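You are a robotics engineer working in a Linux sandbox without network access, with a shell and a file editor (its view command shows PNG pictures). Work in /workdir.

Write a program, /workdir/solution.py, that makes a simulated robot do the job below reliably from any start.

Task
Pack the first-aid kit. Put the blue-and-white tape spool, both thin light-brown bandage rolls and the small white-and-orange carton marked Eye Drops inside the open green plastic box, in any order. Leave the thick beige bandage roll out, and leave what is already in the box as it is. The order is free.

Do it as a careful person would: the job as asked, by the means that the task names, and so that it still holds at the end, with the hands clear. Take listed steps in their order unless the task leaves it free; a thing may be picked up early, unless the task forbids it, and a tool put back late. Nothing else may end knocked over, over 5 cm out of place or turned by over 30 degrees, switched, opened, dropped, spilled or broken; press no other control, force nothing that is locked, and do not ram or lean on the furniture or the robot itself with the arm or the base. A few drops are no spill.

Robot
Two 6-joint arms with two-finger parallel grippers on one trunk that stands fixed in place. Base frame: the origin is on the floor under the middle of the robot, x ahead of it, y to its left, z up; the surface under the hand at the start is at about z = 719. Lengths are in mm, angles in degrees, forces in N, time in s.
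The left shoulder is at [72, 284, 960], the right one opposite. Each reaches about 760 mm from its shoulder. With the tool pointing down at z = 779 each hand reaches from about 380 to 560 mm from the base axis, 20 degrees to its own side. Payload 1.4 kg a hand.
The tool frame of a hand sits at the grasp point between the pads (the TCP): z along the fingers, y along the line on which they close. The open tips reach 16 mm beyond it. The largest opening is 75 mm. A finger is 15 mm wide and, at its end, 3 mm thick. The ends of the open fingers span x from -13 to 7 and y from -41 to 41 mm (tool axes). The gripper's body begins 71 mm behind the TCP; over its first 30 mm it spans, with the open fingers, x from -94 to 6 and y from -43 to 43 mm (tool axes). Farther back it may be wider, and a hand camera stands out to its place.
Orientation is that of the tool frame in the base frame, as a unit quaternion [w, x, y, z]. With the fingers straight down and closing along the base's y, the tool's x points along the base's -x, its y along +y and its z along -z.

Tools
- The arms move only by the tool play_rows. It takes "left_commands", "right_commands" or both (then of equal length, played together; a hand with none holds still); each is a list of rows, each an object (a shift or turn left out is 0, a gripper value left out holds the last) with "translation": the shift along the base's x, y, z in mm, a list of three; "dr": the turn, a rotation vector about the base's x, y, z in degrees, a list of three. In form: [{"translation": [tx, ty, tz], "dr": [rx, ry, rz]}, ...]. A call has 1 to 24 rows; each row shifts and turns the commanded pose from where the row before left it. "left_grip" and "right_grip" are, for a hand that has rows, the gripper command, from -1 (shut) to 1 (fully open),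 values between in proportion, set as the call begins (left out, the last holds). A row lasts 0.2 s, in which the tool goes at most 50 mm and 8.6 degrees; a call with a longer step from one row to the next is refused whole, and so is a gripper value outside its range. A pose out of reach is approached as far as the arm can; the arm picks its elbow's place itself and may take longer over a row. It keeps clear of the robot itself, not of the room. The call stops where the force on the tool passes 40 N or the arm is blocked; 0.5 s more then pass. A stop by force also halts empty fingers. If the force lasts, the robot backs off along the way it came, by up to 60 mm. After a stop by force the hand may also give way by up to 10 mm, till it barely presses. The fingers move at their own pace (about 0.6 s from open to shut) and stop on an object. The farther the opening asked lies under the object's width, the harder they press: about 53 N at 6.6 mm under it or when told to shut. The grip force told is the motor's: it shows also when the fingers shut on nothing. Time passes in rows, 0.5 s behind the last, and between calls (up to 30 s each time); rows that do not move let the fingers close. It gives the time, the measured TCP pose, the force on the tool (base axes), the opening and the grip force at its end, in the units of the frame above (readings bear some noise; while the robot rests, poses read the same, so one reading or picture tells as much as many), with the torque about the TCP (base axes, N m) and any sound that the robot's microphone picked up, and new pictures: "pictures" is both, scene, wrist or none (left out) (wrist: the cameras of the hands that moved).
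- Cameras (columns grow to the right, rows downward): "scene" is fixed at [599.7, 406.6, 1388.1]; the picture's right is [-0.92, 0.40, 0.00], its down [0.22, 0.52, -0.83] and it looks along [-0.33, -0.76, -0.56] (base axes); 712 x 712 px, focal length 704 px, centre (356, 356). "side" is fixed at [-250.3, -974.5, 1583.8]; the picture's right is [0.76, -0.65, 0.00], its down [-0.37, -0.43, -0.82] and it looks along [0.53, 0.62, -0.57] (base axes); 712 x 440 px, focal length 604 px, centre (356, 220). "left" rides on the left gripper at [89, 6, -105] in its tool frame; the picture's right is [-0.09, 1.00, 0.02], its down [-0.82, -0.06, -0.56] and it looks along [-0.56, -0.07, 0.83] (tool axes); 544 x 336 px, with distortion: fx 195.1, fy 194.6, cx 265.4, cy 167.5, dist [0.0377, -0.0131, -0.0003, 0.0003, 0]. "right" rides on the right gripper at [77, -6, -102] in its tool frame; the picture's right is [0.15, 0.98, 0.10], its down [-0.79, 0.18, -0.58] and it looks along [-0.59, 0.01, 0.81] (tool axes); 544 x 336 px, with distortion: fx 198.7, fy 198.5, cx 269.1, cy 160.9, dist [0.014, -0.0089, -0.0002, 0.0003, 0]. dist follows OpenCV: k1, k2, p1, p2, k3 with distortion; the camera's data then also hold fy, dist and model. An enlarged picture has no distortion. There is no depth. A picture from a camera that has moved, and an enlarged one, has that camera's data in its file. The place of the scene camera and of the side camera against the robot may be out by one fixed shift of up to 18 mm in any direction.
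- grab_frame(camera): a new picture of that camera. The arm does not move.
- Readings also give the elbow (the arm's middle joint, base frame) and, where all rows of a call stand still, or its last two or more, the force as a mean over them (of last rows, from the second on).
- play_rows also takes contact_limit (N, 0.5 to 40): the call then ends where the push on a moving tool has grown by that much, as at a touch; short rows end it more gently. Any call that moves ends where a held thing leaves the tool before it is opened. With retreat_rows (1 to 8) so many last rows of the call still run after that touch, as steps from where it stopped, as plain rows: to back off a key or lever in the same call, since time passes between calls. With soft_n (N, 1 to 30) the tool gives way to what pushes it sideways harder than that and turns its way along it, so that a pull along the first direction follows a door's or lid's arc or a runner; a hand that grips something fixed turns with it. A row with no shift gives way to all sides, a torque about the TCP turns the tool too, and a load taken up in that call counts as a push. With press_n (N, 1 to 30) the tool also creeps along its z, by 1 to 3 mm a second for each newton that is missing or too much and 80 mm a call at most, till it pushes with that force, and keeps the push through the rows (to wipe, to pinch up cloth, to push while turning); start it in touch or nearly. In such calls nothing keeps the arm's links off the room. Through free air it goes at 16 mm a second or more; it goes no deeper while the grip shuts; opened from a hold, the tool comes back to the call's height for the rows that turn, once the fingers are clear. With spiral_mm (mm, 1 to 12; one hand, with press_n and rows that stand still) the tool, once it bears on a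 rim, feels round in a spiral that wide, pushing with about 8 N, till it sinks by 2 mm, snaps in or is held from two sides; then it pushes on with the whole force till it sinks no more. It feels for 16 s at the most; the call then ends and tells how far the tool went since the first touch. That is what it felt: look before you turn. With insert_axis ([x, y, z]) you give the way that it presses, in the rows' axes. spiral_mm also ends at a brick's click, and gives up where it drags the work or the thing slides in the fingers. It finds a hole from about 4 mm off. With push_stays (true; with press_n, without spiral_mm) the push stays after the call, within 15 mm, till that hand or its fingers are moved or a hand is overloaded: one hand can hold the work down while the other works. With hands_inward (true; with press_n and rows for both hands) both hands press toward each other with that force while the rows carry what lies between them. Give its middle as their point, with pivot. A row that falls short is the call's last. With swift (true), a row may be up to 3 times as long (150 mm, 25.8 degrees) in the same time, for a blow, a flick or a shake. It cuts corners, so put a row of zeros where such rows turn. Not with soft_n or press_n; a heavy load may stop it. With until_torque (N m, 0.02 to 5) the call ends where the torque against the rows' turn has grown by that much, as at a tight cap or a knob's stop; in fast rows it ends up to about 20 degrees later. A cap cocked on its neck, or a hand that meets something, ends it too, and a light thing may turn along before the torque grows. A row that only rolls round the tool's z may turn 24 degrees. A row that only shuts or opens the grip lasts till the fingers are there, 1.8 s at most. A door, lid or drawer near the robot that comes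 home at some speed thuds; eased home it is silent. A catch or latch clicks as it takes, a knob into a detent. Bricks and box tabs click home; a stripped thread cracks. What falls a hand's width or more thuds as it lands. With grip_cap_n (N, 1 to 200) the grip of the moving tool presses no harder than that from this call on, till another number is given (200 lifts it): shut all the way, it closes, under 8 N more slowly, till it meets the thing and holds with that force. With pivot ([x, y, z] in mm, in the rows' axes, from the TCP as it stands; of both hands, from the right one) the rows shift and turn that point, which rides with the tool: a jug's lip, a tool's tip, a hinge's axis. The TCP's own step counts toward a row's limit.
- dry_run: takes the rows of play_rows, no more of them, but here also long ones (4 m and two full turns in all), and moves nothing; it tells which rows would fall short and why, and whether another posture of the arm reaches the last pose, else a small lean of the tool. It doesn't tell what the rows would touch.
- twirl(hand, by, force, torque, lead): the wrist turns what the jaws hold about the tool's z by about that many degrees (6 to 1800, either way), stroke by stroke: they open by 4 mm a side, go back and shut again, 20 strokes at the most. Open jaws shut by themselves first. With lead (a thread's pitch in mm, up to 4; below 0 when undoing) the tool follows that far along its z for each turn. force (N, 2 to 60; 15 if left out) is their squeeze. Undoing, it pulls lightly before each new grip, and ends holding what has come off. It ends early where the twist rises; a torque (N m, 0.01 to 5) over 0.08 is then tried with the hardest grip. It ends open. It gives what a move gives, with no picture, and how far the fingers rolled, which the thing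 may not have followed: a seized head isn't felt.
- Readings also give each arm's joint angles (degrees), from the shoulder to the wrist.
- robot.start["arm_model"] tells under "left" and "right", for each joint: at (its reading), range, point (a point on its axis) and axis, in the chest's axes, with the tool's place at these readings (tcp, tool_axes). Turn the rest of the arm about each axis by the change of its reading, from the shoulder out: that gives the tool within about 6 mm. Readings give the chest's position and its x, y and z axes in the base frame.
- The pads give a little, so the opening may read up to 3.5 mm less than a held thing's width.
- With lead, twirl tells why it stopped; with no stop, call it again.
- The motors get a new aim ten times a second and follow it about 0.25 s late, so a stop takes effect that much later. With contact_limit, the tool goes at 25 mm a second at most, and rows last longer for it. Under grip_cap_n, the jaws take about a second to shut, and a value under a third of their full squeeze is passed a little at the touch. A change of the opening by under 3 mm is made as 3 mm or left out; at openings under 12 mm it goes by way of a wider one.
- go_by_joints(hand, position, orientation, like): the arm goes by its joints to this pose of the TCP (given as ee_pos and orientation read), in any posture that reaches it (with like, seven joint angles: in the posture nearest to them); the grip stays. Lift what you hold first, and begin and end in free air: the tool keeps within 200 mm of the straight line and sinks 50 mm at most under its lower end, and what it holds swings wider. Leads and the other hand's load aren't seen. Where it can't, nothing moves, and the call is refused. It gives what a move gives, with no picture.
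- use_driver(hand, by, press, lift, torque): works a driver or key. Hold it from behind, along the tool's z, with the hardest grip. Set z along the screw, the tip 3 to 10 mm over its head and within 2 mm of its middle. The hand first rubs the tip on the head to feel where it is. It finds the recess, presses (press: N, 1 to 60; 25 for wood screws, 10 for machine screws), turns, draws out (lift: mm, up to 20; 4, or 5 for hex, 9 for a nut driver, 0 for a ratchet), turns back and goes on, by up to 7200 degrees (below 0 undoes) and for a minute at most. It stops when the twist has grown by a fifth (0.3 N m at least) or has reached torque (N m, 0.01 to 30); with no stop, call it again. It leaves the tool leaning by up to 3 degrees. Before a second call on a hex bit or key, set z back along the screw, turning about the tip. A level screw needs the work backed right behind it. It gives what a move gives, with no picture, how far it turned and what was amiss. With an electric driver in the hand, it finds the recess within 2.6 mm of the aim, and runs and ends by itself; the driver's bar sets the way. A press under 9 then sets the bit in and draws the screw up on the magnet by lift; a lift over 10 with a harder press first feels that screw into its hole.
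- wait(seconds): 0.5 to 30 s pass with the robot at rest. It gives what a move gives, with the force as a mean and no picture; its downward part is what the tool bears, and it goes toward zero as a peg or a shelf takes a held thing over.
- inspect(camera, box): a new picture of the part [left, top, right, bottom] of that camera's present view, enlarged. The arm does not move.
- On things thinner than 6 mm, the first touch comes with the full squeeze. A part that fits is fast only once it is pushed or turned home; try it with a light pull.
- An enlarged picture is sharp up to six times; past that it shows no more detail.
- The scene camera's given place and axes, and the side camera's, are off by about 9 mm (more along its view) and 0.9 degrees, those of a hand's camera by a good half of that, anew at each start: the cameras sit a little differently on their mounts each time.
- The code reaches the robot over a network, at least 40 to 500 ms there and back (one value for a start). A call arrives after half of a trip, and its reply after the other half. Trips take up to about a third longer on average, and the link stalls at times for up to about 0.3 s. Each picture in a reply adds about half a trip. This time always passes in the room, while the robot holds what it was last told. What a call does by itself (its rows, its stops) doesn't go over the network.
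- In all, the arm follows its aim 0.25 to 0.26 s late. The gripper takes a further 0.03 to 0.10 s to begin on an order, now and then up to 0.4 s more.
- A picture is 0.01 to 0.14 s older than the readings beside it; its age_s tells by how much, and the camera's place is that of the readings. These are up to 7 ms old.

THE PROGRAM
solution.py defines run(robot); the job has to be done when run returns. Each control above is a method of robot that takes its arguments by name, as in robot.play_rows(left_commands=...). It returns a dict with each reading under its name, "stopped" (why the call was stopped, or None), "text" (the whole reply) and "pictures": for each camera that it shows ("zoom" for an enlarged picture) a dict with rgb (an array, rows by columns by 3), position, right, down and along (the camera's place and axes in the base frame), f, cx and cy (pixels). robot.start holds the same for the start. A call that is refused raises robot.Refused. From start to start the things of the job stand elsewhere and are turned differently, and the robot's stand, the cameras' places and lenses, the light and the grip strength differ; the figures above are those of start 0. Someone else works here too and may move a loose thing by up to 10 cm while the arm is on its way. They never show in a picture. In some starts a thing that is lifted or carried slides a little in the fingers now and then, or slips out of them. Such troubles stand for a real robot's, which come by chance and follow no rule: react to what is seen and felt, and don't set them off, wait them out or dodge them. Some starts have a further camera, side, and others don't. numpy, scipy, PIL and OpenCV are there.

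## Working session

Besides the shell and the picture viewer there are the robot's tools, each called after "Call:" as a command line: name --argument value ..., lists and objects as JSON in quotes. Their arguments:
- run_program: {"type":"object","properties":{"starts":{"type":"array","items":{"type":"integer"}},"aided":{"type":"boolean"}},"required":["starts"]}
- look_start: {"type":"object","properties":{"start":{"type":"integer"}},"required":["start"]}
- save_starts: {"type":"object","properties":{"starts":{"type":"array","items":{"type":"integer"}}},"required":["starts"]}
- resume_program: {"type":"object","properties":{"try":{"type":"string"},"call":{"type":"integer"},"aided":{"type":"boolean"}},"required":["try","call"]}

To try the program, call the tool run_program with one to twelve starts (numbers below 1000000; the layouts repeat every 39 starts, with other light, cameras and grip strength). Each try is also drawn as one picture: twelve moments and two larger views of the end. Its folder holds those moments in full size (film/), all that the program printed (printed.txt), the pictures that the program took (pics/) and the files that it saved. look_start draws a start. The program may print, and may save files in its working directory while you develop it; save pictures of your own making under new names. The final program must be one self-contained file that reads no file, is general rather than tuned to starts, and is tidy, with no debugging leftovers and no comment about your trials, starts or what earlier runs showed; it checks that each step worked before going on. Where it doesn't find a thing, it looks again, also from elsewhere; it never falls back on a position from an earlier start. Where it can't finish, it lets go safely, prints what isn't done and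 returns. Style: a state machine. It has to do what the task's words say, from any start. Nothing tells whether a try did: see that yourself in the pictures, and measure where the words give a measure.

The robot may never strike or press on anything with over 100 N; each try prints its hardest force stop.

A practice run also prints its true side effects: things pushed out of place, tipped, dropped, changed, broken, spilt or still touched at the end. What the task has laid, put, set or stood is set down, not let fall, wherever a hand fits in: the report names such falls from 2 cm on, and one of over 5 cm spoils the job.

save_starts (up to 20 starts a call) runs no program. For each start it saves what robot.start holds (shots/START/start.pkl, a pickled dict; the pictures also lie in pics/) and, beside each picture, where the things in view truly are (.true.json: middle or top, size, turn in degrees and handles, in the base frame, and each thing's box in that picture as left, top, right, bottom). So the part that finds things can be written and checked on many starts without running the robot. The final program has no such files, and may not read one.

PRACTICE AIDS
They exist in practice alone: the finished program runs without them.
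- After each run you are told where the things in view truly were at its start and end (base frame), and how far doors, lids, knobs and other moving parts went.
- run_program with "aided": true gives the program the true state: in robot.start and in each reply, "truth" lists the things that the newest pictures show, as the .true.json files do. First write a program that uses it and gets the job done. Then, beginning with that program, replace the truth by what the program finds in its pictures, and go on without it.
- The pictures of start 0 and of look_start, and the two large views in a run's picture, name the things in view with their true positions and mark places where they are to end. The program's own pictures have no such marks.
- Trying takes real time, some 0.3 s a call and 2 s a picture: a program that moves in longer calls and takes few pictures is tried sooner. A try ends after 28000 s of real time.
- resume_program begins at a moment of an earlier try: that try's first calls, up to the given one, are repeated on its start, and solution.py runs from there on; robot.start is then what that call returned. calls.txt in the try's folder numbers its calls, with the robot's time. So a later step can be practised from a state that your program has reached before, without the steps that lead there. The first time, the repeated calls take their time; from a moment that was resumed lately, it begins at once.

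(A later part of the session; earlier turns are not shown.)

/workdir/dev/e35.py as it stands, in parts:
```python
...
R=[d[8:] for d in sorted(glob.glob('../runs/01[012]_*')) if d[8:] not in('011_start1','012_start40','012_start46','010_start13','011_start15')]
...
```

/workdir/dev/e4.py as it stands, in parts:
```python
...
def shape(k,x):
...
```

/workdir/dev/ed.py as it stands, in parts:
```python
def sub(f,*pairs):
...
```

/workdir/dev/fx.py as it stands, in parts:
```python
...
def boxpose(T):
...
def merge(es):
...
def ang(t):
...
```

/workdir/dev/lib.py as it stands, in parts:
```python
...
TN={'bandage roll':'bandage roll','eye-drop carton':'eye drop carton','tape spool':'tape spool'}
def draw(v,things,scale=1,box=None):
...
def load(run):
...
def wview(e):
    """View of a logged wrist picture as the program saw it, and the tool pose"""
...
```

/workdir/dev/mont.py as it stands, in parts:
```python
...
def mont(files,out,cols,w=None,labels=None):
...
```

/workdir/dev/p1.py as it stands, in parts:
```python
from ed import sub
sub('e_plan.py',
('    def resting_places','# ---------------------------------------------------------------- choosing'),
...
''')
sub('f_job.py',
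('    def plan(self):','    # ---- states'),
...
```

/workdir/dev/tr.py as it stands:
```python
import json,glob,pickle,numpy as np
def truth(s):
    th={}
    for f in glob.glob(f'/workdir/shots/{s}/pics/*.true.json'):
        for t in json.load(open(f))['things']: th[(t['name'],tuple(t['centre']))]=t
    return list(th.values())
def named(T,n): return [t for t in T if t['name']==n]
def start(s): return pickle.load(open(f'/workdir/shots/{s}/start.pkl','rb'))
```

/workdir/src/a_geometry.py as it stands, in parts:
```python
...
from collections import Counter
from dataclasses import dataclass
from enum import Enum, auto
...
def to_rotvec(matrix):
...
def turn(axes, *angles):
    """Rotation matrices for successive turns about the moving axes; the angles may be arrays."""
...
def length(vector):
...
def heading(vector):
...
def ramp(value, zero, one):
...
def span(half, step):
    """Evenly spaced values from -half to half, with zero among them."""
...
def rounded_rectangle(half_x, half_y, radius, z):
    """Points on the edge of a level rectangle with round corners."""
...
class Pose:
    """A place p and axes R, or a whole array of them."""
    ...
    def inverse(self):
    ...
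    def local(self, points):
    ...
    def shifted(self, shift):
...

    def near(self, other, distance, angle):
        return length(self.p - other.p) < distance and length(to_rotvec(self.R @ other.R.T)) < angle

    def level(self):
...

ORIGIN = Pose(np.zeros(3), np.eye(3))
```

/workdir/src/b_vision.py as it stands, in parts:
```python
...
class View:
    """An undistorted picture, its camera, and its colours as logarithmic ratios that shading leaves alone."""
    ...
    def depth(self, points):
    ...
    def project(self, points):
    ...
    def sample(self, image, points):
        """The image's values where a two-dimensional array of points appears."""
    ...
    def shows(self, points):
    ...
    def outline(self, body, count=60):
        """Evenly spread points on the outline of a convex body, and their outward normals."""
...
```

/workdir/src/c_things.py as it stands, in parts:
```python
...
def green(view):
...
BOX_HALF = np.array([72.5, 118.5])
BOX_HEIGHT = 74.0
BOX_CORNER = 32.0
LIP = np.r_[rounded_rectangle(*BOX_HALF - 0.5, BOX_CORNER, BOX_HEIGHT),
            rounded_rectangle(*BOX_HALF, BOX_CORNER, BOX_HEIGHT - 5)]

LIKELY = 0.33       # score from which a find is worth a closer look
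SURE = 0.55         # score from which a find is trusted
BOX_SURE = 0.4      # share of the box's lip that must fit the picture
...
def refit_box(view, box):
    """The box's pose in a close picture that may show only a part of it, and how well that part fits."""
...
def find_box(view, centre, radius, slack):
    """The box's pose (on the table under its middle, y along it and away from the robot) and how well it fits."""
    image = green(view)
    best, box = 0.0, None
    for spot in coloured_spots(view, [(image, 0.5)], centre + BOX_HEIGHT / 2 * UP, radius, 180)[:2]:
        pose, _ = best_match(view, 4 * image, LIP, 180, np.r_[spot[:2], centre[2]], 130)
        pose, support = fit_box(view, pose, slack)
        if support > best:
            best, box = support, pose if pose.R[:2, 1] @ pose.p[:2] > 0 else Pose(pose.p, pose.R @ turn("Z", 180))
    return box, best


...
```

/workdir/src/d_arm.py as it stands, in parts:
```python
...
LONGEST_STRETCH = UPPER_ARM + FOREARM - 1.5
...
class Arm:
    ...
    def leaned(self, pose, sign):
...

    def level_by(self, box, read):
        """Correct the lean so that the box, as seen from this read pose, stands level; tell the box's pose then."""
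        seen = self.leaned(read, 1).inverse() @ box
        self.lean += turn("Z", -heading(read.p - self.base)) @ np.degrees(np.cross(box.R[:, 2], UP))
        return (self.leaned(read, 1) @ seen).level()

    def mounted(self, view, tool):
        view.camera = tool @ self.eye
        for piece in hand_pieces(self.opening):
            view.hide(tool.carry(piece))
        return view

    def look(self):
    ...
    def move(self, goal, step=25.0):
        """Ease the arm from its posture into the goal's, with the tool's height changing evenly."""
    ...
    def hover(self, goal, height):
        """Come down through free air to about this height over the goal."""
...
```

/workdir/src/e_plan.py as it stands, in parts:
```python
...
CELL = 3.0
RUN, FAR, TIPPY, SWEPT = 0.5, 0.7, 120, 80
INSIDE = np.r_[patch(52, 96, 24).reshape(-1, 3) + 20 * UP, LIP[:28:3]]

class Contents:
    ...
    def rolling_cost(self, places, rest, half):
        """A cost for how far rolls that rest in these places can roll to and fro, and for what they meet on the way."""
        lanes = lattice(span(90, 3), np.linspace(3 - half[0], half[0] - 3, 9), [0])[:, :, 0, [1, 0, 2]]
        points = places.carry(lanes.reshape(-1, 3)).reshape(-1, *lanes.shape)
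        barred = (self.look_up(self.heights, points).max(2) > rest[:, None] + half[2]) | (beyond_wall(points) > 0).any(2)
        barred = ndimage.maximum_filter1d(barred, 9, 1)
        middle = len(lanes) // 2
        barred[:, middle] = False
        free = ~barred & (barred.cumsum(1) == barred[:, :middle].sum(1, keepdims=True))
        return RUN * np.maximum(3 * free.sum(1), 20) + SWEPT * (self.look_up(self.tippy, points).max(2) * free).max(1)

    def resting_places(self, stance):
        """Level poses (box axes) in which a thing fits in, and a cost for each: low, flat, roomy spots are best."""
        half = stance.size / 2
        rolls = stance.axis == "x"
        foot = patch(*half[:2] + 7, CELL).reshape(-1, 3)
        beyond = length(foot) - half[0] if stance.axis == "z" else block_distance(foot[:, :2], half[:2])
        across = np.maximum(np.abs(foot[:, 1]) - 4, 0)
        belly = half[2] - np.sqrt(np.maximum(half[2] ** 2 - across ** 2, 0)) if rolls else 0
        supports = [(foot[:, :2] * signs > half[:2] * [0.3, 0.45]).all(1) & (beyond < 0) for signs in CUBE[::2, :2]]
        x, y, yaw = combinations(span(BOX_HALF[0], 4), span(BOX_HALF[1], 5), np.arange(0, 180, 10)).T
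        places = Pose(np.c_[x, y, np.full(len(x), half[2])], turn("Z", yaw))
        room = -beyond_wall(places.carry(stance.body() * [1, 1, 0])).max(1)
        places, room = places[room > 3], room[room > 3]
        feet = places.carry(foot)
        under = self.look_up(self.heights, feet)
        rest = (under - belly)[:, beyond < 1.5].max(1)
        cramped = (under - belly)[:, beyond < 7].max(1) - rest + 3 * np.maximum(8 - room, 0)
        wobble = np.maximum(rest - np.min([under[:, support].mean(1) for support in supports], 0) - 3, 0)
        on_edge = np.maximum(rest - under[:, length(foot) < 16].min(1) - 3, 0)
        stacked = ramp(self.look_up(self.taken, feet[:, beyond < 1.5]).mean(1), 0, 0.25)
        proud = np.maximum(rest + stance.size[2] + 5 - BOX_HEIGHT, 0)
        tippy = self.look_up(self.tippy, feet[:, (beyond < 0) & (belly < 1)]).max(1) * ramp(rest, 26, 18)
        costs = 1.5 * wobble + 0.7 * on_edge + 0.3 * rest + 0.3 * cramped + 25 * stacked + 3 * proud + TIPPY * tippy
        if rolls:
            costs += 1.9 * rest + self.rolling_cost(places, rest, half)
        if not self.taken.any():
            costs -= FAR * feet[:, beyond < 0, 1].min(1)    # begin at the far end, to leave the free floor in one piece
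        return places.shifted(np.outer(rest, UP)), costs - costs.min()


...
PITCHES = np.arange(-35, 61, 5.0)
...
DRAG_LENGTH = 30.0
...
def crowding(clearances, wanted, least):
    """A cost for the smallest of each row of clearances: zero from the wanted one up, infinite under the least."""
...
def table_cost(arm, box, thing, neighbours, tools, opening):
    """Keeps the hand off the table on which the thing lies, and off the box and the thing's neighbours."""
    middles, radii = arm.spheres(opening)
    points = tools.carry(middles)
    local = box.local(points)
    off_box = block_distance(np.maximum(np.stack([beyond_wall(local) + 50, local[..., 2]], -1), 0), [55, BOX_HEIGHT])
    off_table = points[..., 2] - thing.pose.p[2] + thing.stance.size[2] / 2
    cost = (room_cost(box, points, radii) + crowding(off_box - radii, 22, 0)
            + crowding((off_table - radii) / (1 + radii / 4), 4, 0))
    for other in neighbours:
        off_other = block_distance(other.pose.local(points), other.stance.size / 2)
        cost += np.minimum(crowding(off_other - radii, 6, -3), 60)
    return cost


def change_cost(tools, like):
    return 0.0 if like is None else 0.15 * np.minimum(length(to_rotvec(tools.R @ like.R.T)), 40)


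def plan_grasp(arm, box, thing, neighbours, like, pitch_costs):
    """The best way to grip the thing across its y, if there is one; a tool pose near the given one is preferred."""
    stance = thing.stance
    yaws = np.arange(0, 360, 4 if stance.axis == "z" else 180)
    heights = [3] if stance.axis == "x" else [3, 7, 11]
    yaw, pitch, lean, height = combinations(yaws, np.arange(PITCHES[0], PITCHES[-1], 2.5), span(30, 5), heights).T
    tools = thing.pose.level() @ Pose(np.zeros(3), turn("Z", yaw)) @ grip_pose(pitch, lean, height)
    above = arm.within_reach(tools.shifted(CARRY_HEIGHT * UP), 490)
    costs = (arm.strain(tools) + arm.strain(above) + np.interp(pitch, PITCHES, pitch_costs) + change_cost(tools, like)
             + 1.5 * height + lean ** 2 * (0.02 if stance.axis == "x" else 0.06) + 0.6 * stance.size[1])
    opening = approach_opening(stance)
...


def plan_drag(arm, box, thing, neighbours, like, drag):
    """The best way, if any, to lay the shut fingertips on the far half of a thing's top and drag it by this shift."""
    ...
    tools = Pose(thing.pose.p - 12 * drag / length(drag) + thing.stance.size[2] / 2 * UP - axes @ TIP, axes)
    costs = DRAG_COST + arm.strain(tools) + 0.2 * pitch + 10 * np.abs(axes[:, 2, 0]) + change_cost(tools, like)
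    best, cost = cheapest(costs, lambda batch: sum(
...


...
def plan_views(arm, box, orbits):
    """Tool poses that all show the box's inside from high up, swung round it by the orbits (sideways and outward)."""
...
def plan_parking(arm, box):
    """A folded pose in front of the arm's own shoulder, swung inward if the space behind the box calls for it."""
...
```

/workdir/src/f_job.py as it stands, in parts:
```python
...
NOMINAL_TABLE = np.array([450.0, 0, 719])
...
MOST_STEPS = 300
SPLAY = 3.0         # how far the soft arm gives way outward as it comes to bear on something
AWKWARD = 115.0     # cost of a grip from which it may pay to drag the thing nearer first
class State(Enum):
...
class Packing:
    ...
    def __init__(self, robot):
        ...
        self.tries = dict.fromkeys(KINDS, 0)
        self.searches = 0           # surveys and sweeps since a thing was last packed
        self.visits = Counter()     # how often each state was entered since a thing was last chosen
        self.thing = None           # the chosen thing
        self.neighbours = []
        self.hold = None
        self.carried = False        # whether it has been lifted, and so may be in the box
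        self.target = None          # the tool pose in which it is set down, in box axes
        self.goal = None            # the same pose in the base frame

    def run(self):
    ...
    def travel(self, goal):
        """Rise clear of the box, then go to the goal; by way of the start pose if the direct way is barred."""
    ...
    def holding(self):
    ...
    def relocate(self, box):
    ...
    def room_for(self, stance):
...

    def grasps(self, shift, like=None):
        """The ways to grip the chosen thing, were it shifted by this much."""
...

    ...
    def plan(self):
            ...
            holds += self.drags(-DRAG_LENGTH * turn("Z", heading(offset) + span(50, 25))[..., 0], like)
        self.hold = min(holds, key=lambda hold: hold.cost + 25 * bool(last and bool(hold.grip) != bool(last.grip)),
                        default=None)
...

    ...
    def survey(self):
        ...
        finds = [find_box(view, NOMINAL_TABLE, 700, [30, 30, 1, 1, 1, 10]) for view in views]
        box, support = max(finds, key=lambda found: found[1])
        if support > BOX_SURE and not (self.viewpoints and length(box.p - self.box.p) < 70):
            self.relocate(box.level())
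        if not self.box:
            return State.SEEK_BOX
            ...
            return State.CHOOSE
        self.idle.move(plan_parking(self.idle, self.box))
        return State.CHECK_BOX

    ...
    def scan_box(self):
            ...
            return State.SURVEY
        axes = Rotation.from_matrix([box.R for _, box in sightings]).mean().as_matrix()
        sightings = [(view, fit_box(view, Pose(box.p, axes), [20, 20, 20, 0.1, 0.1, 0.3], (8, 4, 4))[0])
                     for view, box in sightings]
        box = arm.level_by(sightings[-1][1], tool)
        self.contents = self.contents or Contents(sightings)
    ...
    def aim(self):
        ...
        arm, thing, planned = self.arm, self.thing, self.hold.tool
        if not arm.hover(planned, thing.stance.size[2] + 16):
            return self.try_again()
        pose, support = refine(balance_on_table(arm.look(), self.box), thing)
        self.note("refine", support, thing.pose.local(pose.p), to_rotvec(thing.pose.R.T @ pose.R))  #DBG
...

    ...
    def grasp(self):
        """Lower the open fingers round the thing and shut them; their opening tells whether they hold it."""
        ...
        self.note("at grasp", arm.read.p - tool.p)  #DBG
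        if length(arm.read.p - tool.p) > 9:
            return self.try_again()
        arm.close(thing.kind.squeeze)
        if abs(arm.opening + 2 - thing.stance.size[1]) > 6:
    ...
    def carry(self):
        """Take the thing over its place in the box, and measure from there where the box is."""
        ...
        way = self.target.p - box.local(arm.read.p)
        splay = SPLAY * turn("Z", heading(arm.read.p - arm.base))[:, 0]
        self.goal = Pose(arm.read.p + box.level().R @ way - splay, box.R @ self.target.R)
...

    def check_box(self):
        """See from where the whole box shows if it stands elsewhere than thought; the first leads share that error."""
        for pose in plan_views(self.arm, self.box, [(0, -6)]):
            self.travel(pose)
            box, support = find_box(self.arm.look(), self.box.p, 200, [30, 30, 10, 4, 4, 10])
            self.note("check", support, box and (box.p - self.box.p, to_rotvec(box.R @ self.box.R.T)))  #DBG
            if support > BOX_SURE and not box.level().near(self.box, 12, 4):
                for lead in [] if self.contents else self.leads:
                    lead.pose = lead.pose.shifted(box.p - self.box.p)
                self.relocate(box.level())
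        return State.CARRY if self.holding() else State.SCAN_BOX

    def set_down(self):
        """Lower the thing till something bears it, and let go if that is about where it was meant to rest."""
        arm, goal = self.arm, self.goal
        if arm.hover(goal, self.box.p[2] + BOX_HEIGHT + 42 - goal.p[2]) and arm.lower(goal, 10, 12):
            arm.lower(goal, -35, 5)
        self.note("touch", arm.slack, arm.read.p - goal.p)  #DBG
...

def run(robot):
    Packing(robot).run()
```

View /workdir/view/a.png

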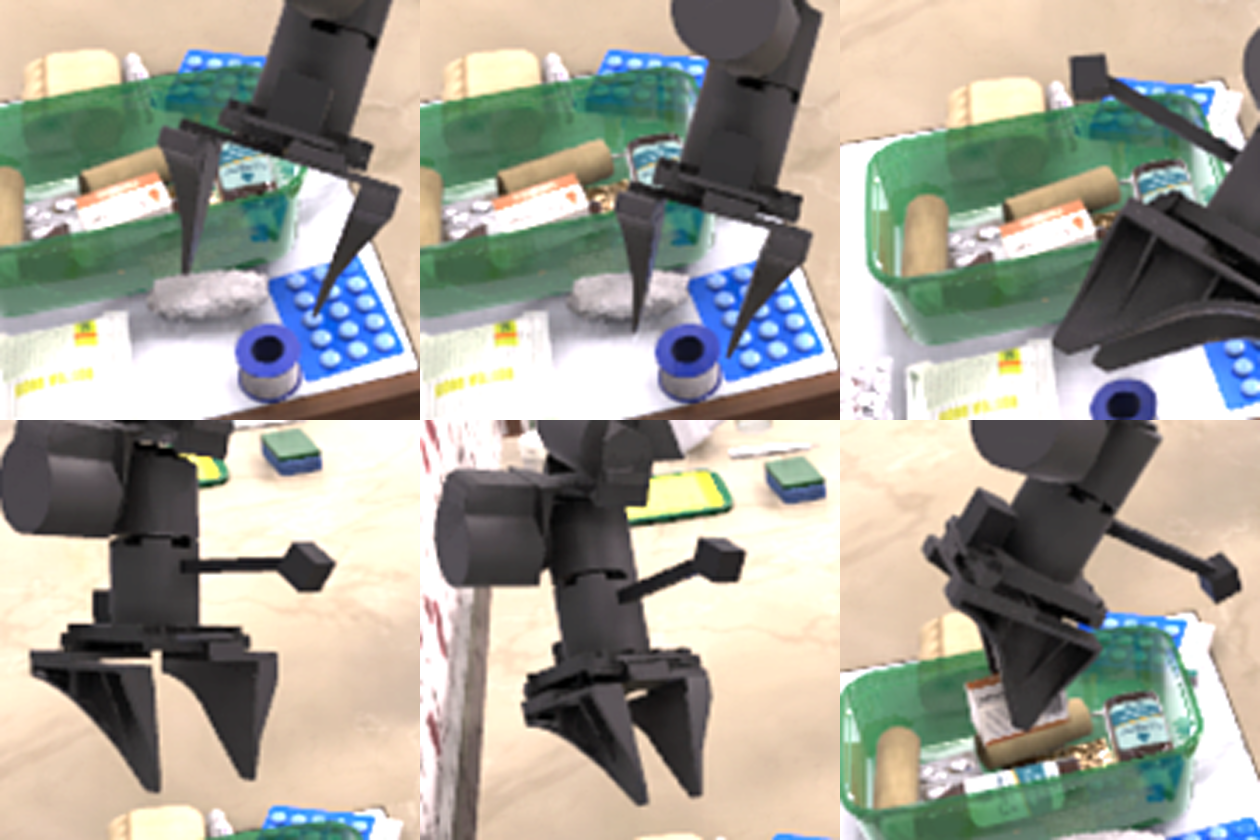

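```bash
cd /workdir/dev && cat > e37.py <<'E'
from lib import *
from fx import *
D,S=load(sys.argv[1]);ims=[]
for n in map(int,sys.argv[2:]):
    e=[e for e in D if e['n']==n and 'pic' in e][0];v,tool=wview(e);B=Pose(*e['box']);b,s=refit_box(v,B)
    im=draw(v,[],1)
    for X,c in((B,(255,0,255)),(b,(0,255,255))):
        P=X.carry(LIP[:28]);P=P[v.depth(P)>5]
        for u in v.project(P).astype(int): cv2.circle(im,tuple(u),2,c,-1)
    ims.append(im);print(n,round(s,2),B.local(v.camera.p),b.local(v.camera.p),to_rotvec(b.R@B.R.T))
mont(ims,'/workdir/view/a.png',3,None,None)
E
python e37.py 013_start15 206 211 222
```

```text
206 0.1 [ -17.9 -139.6  153.8] [ -18.4 -136.7  155.0] [ 0.1  0.4 -0.2]
211 0.54 [ -28.1 -148.8   85.0] [ -17.9 -156.7   78.9] [ 0.2  1.6 -0.5]
222 0.5 [ -27.5 -142.7   88.4] [ -15.6 -151.3   84.1] [ 0.3  1.6 -0.5]
```

View /workdir/view/a.png

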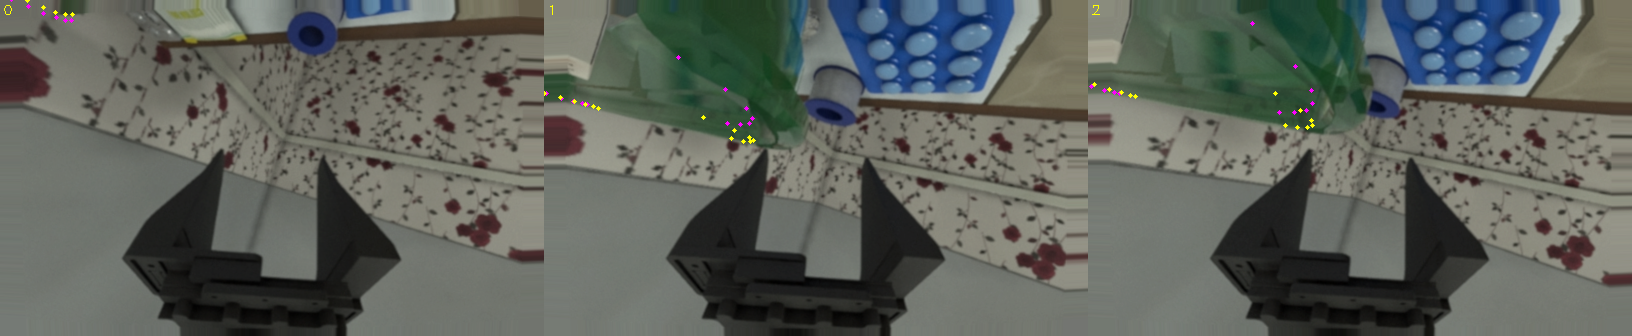

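```bash
cd /workdir/dev && cat > e38.py <<'E'
from lib import *
from fx import *
for a in sys.argv[1:]:
  for d in sorted(glob.glob(f'../runs/{a}_*')):
    D,S=load(d[8:]);B=boxpose(S['truth']);y=lambda R:round((heading(R[:,0])-heading(B.R[:,0])+90)%180-90,1);out=[]
    for c in('scene','side'):
        if c in S['pictures']:
            b,s=find_box(View(S['pictures'][c]),NOMINAL_TABLE,700,[30,30,1,1,1,10]);out.append(f"{c} {s:.2f} {y(b.R) if b else None} {(b.p-B.p).round() if b else None}")
    e=[e for e in D if 'pic' in e and e['state']=='approach'][0];H=Pose(*e['box'])
    T=merge([S]+[e for e in D if e.get('truth')][:4]);o2=[]
    for e in D:
        if 'pic' in e and e['state']=='carry':
            t=min(named(T,TN[e['kind']]),key=lambda t:length(t['centre']-e['thing'][0]));dy=(heading(e['thing'][1][:,0])-ang(t)[0]+45)%90-45
            o2.append(f"{e['kind'][0]}{(e['thing'][0]-t['centre']).round().astype(int)}"+(f"y{dy:.0f}" if e['kind'][0]!='t' else ''))
    print(d[8:],*out,'| hand',y(H.R),(H.p-B.p).round(),*o2)
E
python e38.py 012 013 | sed 's/  */ /g; s/\.0\b//g'
```

```text
012_start10 scene 0.68 -2 [ 4 -1 7] side 0.80 0.7 [-3 -9 7] | hand -1.5 [ 5 -7 6] b[ 2 11 9]y-1 b[ 1 2 7]y-1 e[-4 6 8]y-1 t[ 17 4 14]
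012_start15 scene 0.64 2 [-15 19 -1] side 0.91 0.7 [-0 15 0] | hand -3.2 [ 6 0 -7] b[ 0 7 3]y-3 b[ 3 16 1]y-3 e[ 4 13 -3]y-3
012_start40 scene 0.86 2.2 [-5 -1 -6] side 0.66 -0.8 [ 16 -16 -4] | hand 2.6 [ 7 0 -7] b[12 10 -1]y5 b[ 1 -3 5]y4 e[-5 7 -1]y2 t[ 5 -11 -2]
012_start46 scene 0.78 -1 [ 29 14 2] side 0.72 1.6 [ 0 -2 2] | hand 5.2 [ 14 9 2] b[ 11 6 5]y6 b[ 7 15 5]y5 e[-1 19 6]y3 t[ 8 -2 8]
013_start12 scene 0.92 0.9 [ 11 -17 -5] side 0.67 0.3 [23 3 -3] | hand 0.3 [ 1 -1 -0] b[-1 0 5]y2 b[ 0 6 5]y-0 e[-1 5 3]y1 t[ 6 0 2]
013_start14 scene 0.84 -0.5 [-19 6 2] side 0.86 1.6 [-7 -2 0] | hand -1.1 [ 0 -7 7] b[-5 -5 9]y-2 b[-2 5 11]y-2 e[-6 10 10]y-2 t[ 18 13 14]
013_start15 scene 0.64 2.1 [-15 19 -1] side 0.91 0.7 [-0 15 0] | hand -2.9 [ 7 2 -7] b[-2 5 5]y-3 b[ 2 15 3]y-4 e[-1 8 3]y-3
013_start17 scene 0.94 0.3 [ 8 -8 -4] side 0.82 0.6 [ 8 4 -5] | hand -2.3 [ 3 -1 0] b[ 2 9 1]y-1 b[-1 0 3]y-1 e[-1 0 3]y-2 t[ 5 4 3]
013_start19 scene 0.64 1.9 [ 0 15 4] side 0.88 1.4 [-2 -1 5] | hand -3 [ 10 3 -15] b[ 6 6 -12]y-3 b[-1 1 -7]y-2 e[-3 -1 -8]y-3 t[-7 10 -3]
013_start2 scene 0.66 0.9 [-22 7 -8] side 0.90 1.2 [12 5 -9] | hand -2.5 [-9 3 7] b[ 2 6 8]y-2 b[-8 0 9]y-2 e[-7 -6 3]y-1 t[-4 6 4]
013_start8 scene 0.83 0.9 [15 4 -3] side 0.65 0.7 [18 13 -3] | hand 0.4 [-0 -2 7] b[-2 -2 13]y1 b[ 10 18 10]y-1 e[-3 3 7]y-1 t[ 8 7 9]
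013_start9 scene 0.69 0.8 [-12 -10 -8] side 0.94 2.2 [ 16 -37 -8] | hand -1.1 [ 3 7 -10] b[ 5 4 -5]y-0 b[ 6 10 -5]y-1 e[ 3 -1 1]y-2 t[ 7 5 -3]
```

```bash
cd /workdir/dev && tail -52 ../runs/013_start2/log.txt | grep -v cpu | cut -c1-230 | sed -E 's/array\(//g; s/  */ /g; s/F=\[[^]]*\]//; s/lag=\[[^]]*\]//'
```

```text
 185 picture right
 # scan 0.94 ([469.3, 15.7, 734.7]), [ 0.4, -0.4, 0.2]))
 # gain 1998.0
 # lean [0.1 3.2 0.0] box [468.9 15.5 734.6]
== choose tape spool
== survey tape spool
 186 r t=401.3 n=24 p=[ 388.6 -161.6 964.6]   o=75.1 g=0.1 
 187 r t=404.8 n=14 p=[ 333.2 -208.7 986.8]   o=75.1 g=0.2 
 188 picture scene
 189 picture side
 190 l t=411.9 n=6 p=[213.9 171.0 988.4]   o=75.1 g=0.1 
 # leads [('band', 0.39, [1274.4, -644.9, 732.6])), ('band', 0.38, [1228.1, -639.1, 732.7]))]
== check_box tape spool
== scan_box tape spool
 # lean [0.1 3.2 0.0] box [1132.3 -575.8 718.6]
== survey tape spool
 191 r t=413.4 n=3 p=[ 333.2 -208.7 986.8]   o=75.1 g=0.0 
 192 picture scene
 193 picture side
 194 l t=421.0 n=6 p=[245.6 230.7 988.1]   o=75.1 g=0.1 
 # leads [('band', 0.42, [617.7, -11.6, 733.0])), ('band', 0.39, [632.5, -52.0, 732.9])), ('band', 0.46, [-90.5, 157.3, 733.0])), ('tape', 0.41, [299.4, 14.8, 738.4]))]
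== check_box tape spool
 195 r t=426.6 n=24 p=[448.9 -50.9 934.6]   o=75.1 g=0.2 
 196 r t=430.1 n=14 p=[463.0 70.0 913.9]   o=75.1 g=0.1 
 197 picture right
 # check 0.9 ([-20.8, -2.0, 14.8]), [ 0.4, 0.2, -4.1]))
== scan_box tape spool
 198 r t=434.7 n=6 p=[466.5 61.5 931.0]   o=75.1 g=0.0 
 199 picture right
 # scan 0.97 ([471.6, 11.6, 732.8]), [-0.8, 0.1, -0.1]))
 200 r t=439.8 n=9 p=[428.2 59.2 917.7]   o=75.1 g=0.1 
 201 picture right
 # scan 0.95 ([469.4, 15.3, 734.2]), [0.4, 0.3, 0.1]))
 202 r t=443.0 n=7 p=[434.0 75.9 922.1]   o=75.1 g=0.0 right hand out of reach, approached as far as the arm can: row 4 (row 4: the arm would meet the other arm; short by 5.0 mm and 2.0 
 203 picture right
 # scan 0.97 ([468.9, 15.0, 733.7]), [0.2, 0.2, 0.2]))
 # gain 0.0
 # lean [-0.0 3.0 0.0] box [469.7 15.0 733.8]
== choose tape spool
== finish tape spool
 204 r t=451.2 n=24 p=[ 388.2 -158.5 963.8]   o=75.1 g=0.1 
 205 r t=454.9 n=15 p=[ 333.0 -209.7 987.0]   o=75.1 g=0.1 
```

```bash
cd /workdir/dev && cat > e39.py <<'E'
from lib import *
D,S=load('013_start2');ims=[]
for n in (188,189):
    e=[e for e in D if e['n']==n and 'pic' in e][0];v=View(e['pic']);b,s=find_box(v,NOMINAL_TABLE,700,[30,30,1,1,1,10]);print(b.p,s);ims.append(draw(v,[],1,b))
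h=max(i.shape[0] for i in ims);cv2.imwrite('/workdir/view/a.png',np.hstack([np.pad(i,((0,h-i.shape[0]),(0,0),(0,0))) for i in ims]))
E
python e39.py
```

```text
[ 456.6   20.0  720.0] 0.64375
[1132.3 -575.8  718.6] 0.88125
```

View /workdir/view/a.png

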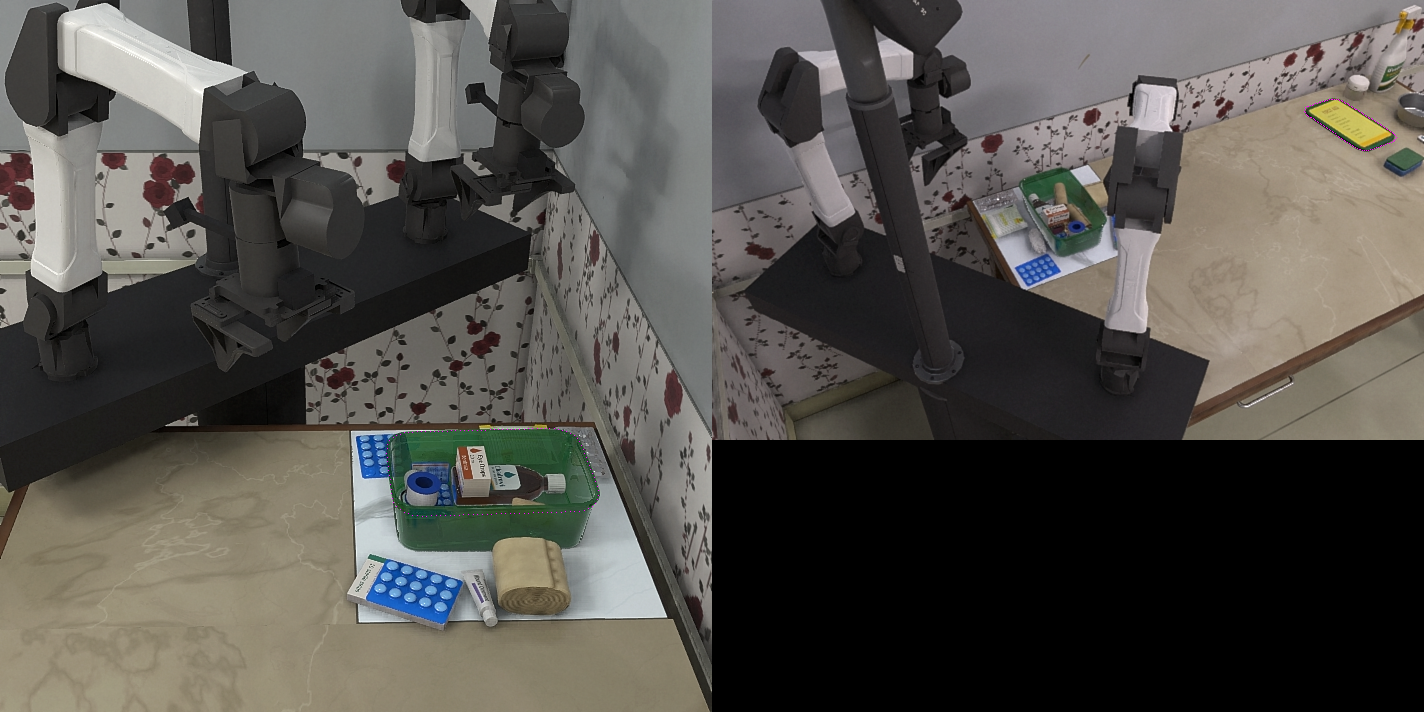

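```bash
cd /workdir/dev && cat > e40.py <<'E'
from lib import *
W=rounded_rectangle(*BOX_HALF-7,BOX_CORNER-7,50)
def share(v,b):
    P=v.outline(b.carry(W))[0][None];sh=v.shows(P);g=v.sample(green(v).astype(np.float32),P)[sh];return round(float((g>.1).mean()),2)
out=[]
for s in list(range(20))+list(range(39,59)):
    S=start(s)
    for c in('scene','side'):
        if c in S['pictures']:
            v=View(S['pictures'][c]);b,q=find_box(v,NOMINAL_TABLE,700,[30,30,1,1,1,10])
            if b: out.append((share(v,b),round(q,2),s,c[:2],int(length(b.p[:2]-named(truth(s),'first-aid box')[0]['centre'][:2]))))
print(sorted(out)[:12],len(out),[o for o in out if o[-1]>45],sum('side' not in start(s)['pictures'] for s in list(range(20))+list(range(39,59))))
out=[]
for r in('013_start2','012_start46','013_start14','013_start19','013_start9'):
    D,S=load(r)
    for e in [e for e in D if 'pic' in e and e['state'] in('scan_box','survey')][::2]+[e for e in D if e['n']==189 and e.get('cam')=='side']:
        v=wview(e)[0] if e['cam']=='right' else View(e['pic']);b,q=find_box(v,*((e['box'][0],200,[30,30,10,4,4,10]) if e['cam']=='right' else (NOMINAL_TABLE,700,[30,30,1,1,1,10])))
        if b: out.append((share(v,b),round(q,2),r[4:],e['n']))
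print(sorted(out)[:8])
E
python e40.py | sed 's/np.float64//g'
```

```text
[(0.73, (0.64), 19, 'sc', 14), (0.75, (0.64), 15, 'sc', 24), (0.77, (0.78), 4, 'sc', 18), (0.78, (0.79), 57, 'sc', 5), (0.8, (0.53), 49, 'sc', 29), (0.8, (0.56), 16, 'si', 7), (0.82, (0.56), 5, 'sc', 23), (0.82, (0.76), 50, 'sc', 46), (0.83, (0.94), 17, 'sc', 10), (0.85, (0.48), 44, 'sc', 10), (0.85, (0.58), 7, 'sc', 7), (0.85, (0.69), 9, 'sc', 15)] 80 [(0.82, (0.76), 50, 'sc', 46)] 0
[(0.07, (0.88), 'start2', 189), (0.07, (0.88), 'start2', 189), (0.87, (0.9), 'start19', 54), (0.87, (0.9), 'start19', 142), (0.9, (0.79), 'start14', 196), (0.93, (0.87), 'start2', 193), (0.93, (0.92), 'start14', 192), (0.94, (0.88), 'start14', 106)]
```

```bash
cd /workdir/dev && python - <<'E'
from ed import sub
sub('a_geometry.py','''    def near(self, other, distance, angle):
        return length(self.p - other.p) < distance and length(to_rotvec(self.R @ other.R.T)) < angle
''','''    def angle_to(self, other):
        return np.degrees(np.arccos(np.clip(((self.R * other.R).sum((-1, -2)) - 1) / 2, -1, 1)))

    def near(self, other, distance, angle):
        return length(self.p - other.p) < distance and self.angle_to(other) < angle
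''')
sub('c_things.py','''            rounded_rectangle(*BOX_HALF, BOX_CORNER, BOX_HEIGHT - 5)]
''','''            rounded_rectangle(*BOX_HALF, BOX_CORNER, BOX_HEIGHT - 5)]
WAIST = rounded_rectangle(*BOX_HALF - 7, BOX_CORNER - 7, 50)
''','''        if support > best:
''','''        wall = view.outline(pose.carry(WAIST))[0][None]     # the flat lid has the same outline, but no wall under it
        shown = view.shows(wall)
        if support > best and (view.sample(image, wall)[shown] > 0.1).sum() > 0.4 * shown.sum():
''')
sub('d_arm.py',('    def level_by','    def mounted'),'''    def align(self, seen, read, axes):
        """Correct the lean so that a thing seen from this read pose has its known axes; tell its pose then."""
        relative = self.leaned(read, 1).inverse() @ seen
        self.lean += turn("Z", -heading(read.p - self.base)) @ to_rotvec(axes @ seen.R.T)
        return (self.leaned(read, 1) @ relative).level()

''')
sub('e_plan.py',('def change_cost','def plan_grasp'),'',
'def plan_grasp(arm, box, thing, neighbours, like, pitch_costs):\n    """The best way to grip the thing across its y, if there is one; a tool pose near the given one is preferred."""',
'def plan_grasp(arm, box, thing, neighbours, bias, pitch_costs):\n    """The best way to grip the thing across its y, if there is one; bias(tools) adds to the costs."""',
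'np.interp(pitch, PITCHES, pitch_costs) + change_cost(tools, like)','np.interp(pitch, PITCHES, pitch_costs) + bias(tools)',
'def plan_drag(arm, box, thing, neighbours, like, drag)','def plan_drag(arm, box, thing, neighbours, bias, drag)',
'np.abs(axes[:, 2, 0]) + change_cost(tools, like)','np.abs(axes[:, 2, 0]) + bias(tools)',
'crowding(off_box - radii, 22, 0)','crowding(off_box - 1.3 * radii, 22, 0)',
'RUN, FAR, TIPPY, SWEPT = 0.5, 0.7, 120, 80\n','',
'RUN * np.maximum(3 * free.sum(1), 20) + SWEPT *','0.5 * np.maximum(3 * free.sum(1), 20) + 80 *','TIPPY * tippy','120 * tippy','FAR * feet','0.7 * feet')
sub('f_job.py',('    def grasps(','        self.hold = min(holds'),'''    def bias(self, tools):
        """Favours tool poses like the last chosen one, and shuns those in which the hand has met something."""
        cost = sum(40 * ramp(tools.angle_to(bump), 25, 5) for bump in self.bumps)
        return cost + (0.15 * np.minimum(tools.angle_to(self.hold.tool), 40) if self.hold else 0)

    def grasps(self, shift):
        """The ways to grip the chosen thing, were it shifted by this much."""
        ways = replace(self.thing, pose=self.thing.pose.shifted(shift)).ways()
        holds = [plan_grasp(self.arm, self.box, way, self.neighbours, self.bias, self.room_for(way.stance)[1])
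                 for way in ways]
        return [hold for hold in holds if hold]

    def drags(self, shifts):
        """The ways to drag the chosen thing, each charged with the cost of the grip that it leads to."""
        holds = [plan_drag(self.arm, self.box, self.thing, self.neighbours, self.bias, shift) for shift in shifts]
        for hold in filter(None, holds):
            hold.cost += min((grasp.cost for grasp in self.grasps(1.5 * hold.drag)), default=3 * AWKWARD)
            yield hold

    def plan(self):
        """Choose how to take hold of the thing, keeping near the last choice; tell whether there is a way."""
        last, holds = self.hold, self.grasps(0)
        offset = self.thing.pose.p - self.arm.base
        if last and not last.grip:
            holds += self.drags([last.drag])
        elif length(offset[:2]) > LONGEST_STRETCH and all(hold.cost > AWKWARD for hold in holds):
            holds += self.drags(-DRAG_LENGTH * turn("Z", heading(offset) + span(50, 25))[..., 0])
''',
'''        self.hold = None
        self.carried''','''        self.hold = None
        self.bumps = []             # tool poses that were not reached since a thing was last packed
        self.carried''',
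'''self.searches = 0
        self.carried = False
''','''self.searches = 0
        self.carried, self.bumps = False, []
''',
'''        if not arm.hover(planned, thing.stance.size[2] + 16):
''','''        if not arm.hover(planned, thing.stance.size[2] + 16):
            self.bumps.append(planned)
''',
'''        if length(arm.read.p - tool.p) > 9:
''','''        if length(arm.read.p - tool.p) > 9:
            self.bumps.append(tool)
''',
'box = arm.level_by(sightings[-1][1], tool)','box = arm.align(sightings[-1][1], tool, sightings[-1][1].level().R)',
('SPLAY = 3.0','AWKWARD'),'SPLAY = np.array([5.0, -3, 0])      # how the soft arm gives way as it sets a thing down, outward and sideways\n',
'SPLAY * turn("Z", heading(arm.read.p - arm.base))[:, 0]','turn("Z", heading(arm.read.p - arm.base)) @ SPLAY',
('        box, support = max(finds','        if not self.box:'),'''        best, support = max(finds, key=lambda found: found[1])
        if support > BOX_SURE and not (self.viewpoints and length(best.p - self.box.p) < 70):
            self.relocate(mean_pose([box for box, _ in finds if box and box.near(best, 70, 6)]).level())
''',
'''        self.idle.move(plan_parking(self.idle, self.box))
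''','''        if not self.contents:
            places = np.array([self.box.p] + [lead.pose.p for lead in self.leads if lead.score > SURE])
            self.arm, self.idle = sorted((self.arm, self.idle), key=lambda arm: length(places - arm.base).max())
        self.idle.move(plan_parking(self.idle, self.box))
''',
'        axes = Rotation.from_matrix([box.R for _, box in sightings]).mean().as_matrix()\n','        axes = mean_pose([box for _, box in sightings]).R\n',
('    def check_box','    def set_down'),'''    def check_box(self):
        """Draw back to where the whole box shows, and see whether it stands elsewhere than thought."""
        for pose in plan_views(self.arm, self.box, [(0, -6)]):
            self.travel(pose)
            box, support = find_box(self.arm.look(), self.box.p, 200, [30, 30, 10, 4, 4, 10])
            self.note("check", support, box and (box.p - self.box.p, to_rotvec(box.R @ self.box.R.T)))  #DBG
            if support < BOX_SURE:
                continue
            if not self.contents and box.near(self.box, 60, 10):
                # The fixed cameras tell turns better than the hand does, and the hand camera tells places better.
                box = self.arm.align(box, self.arm.read, self.box.R)
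                for lead in self.leads:
                    lead.pose = lead.pose.shifted(box.p - self.box.p)
            self.relocate(box.level())
        return State.CARRY if self.holding() else State.SCAN_BOX

''')
sub('a_geometry.py','from dataclasses import dataclass','from dataclasses import dataclass, replace',
'ORIGIN = Pose(np.zeros(3), np.eye(3))','''def mean_pose(poses):
    axes = Rotation.from_matrix([pose.R for pose in poses]).mean().as_matrix()
    return Pose(np.mean([pose.p for pose in poses], 0), axes)


ORIGIN = Pose(np.zeros(3), np.eye(3))''')
sub('z_debug.py',"def run(robot):\n","NO_SIDE = False\ndef run(robot):\n    if NO_SIDE: robot.start['pictures'].pop('side', None)\n")
E
sed -i 's/^NO_SIDE = False/NO_SIDE = True/' ../src/z_debug.py; ./build.sh debug; python e8.py 15 13 4
```

```text
1446 lines
15: b28 p40 c4+40 (20,60,y70) l10 t0 | b28 p15 c6+15 (8,-45,y10) l-10 t0 | e31 p40 c4+3 (-28,0,y100) l0 t0 | DRAG 116 [-24.5  17.4  -0.0] [ 22.6 126.5  21.5 -85.1 508.4  98.5] | 14s
13: b28 p40 c4+24 (12,65,y90) l0 t0 | b28 p25 c8+8 (20,-20,y110) l-10 t-0 | e31 p22 c6+12 (-32,0,y100) l6 t-6 | t39 p40 c81+7 (4,-80,y90) l0 t12 | 10s
4: b28 p35 c4+19 (16,65,y130) l-20 t0 | b28 p35 c7+2 (16,-10,y100) l-10 t0 | e31 p35 c5+5 (-32,5,y100) l0 t0 | t39 p48 c51+19 (4,-80,y90) l0 t18 | 9s
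```

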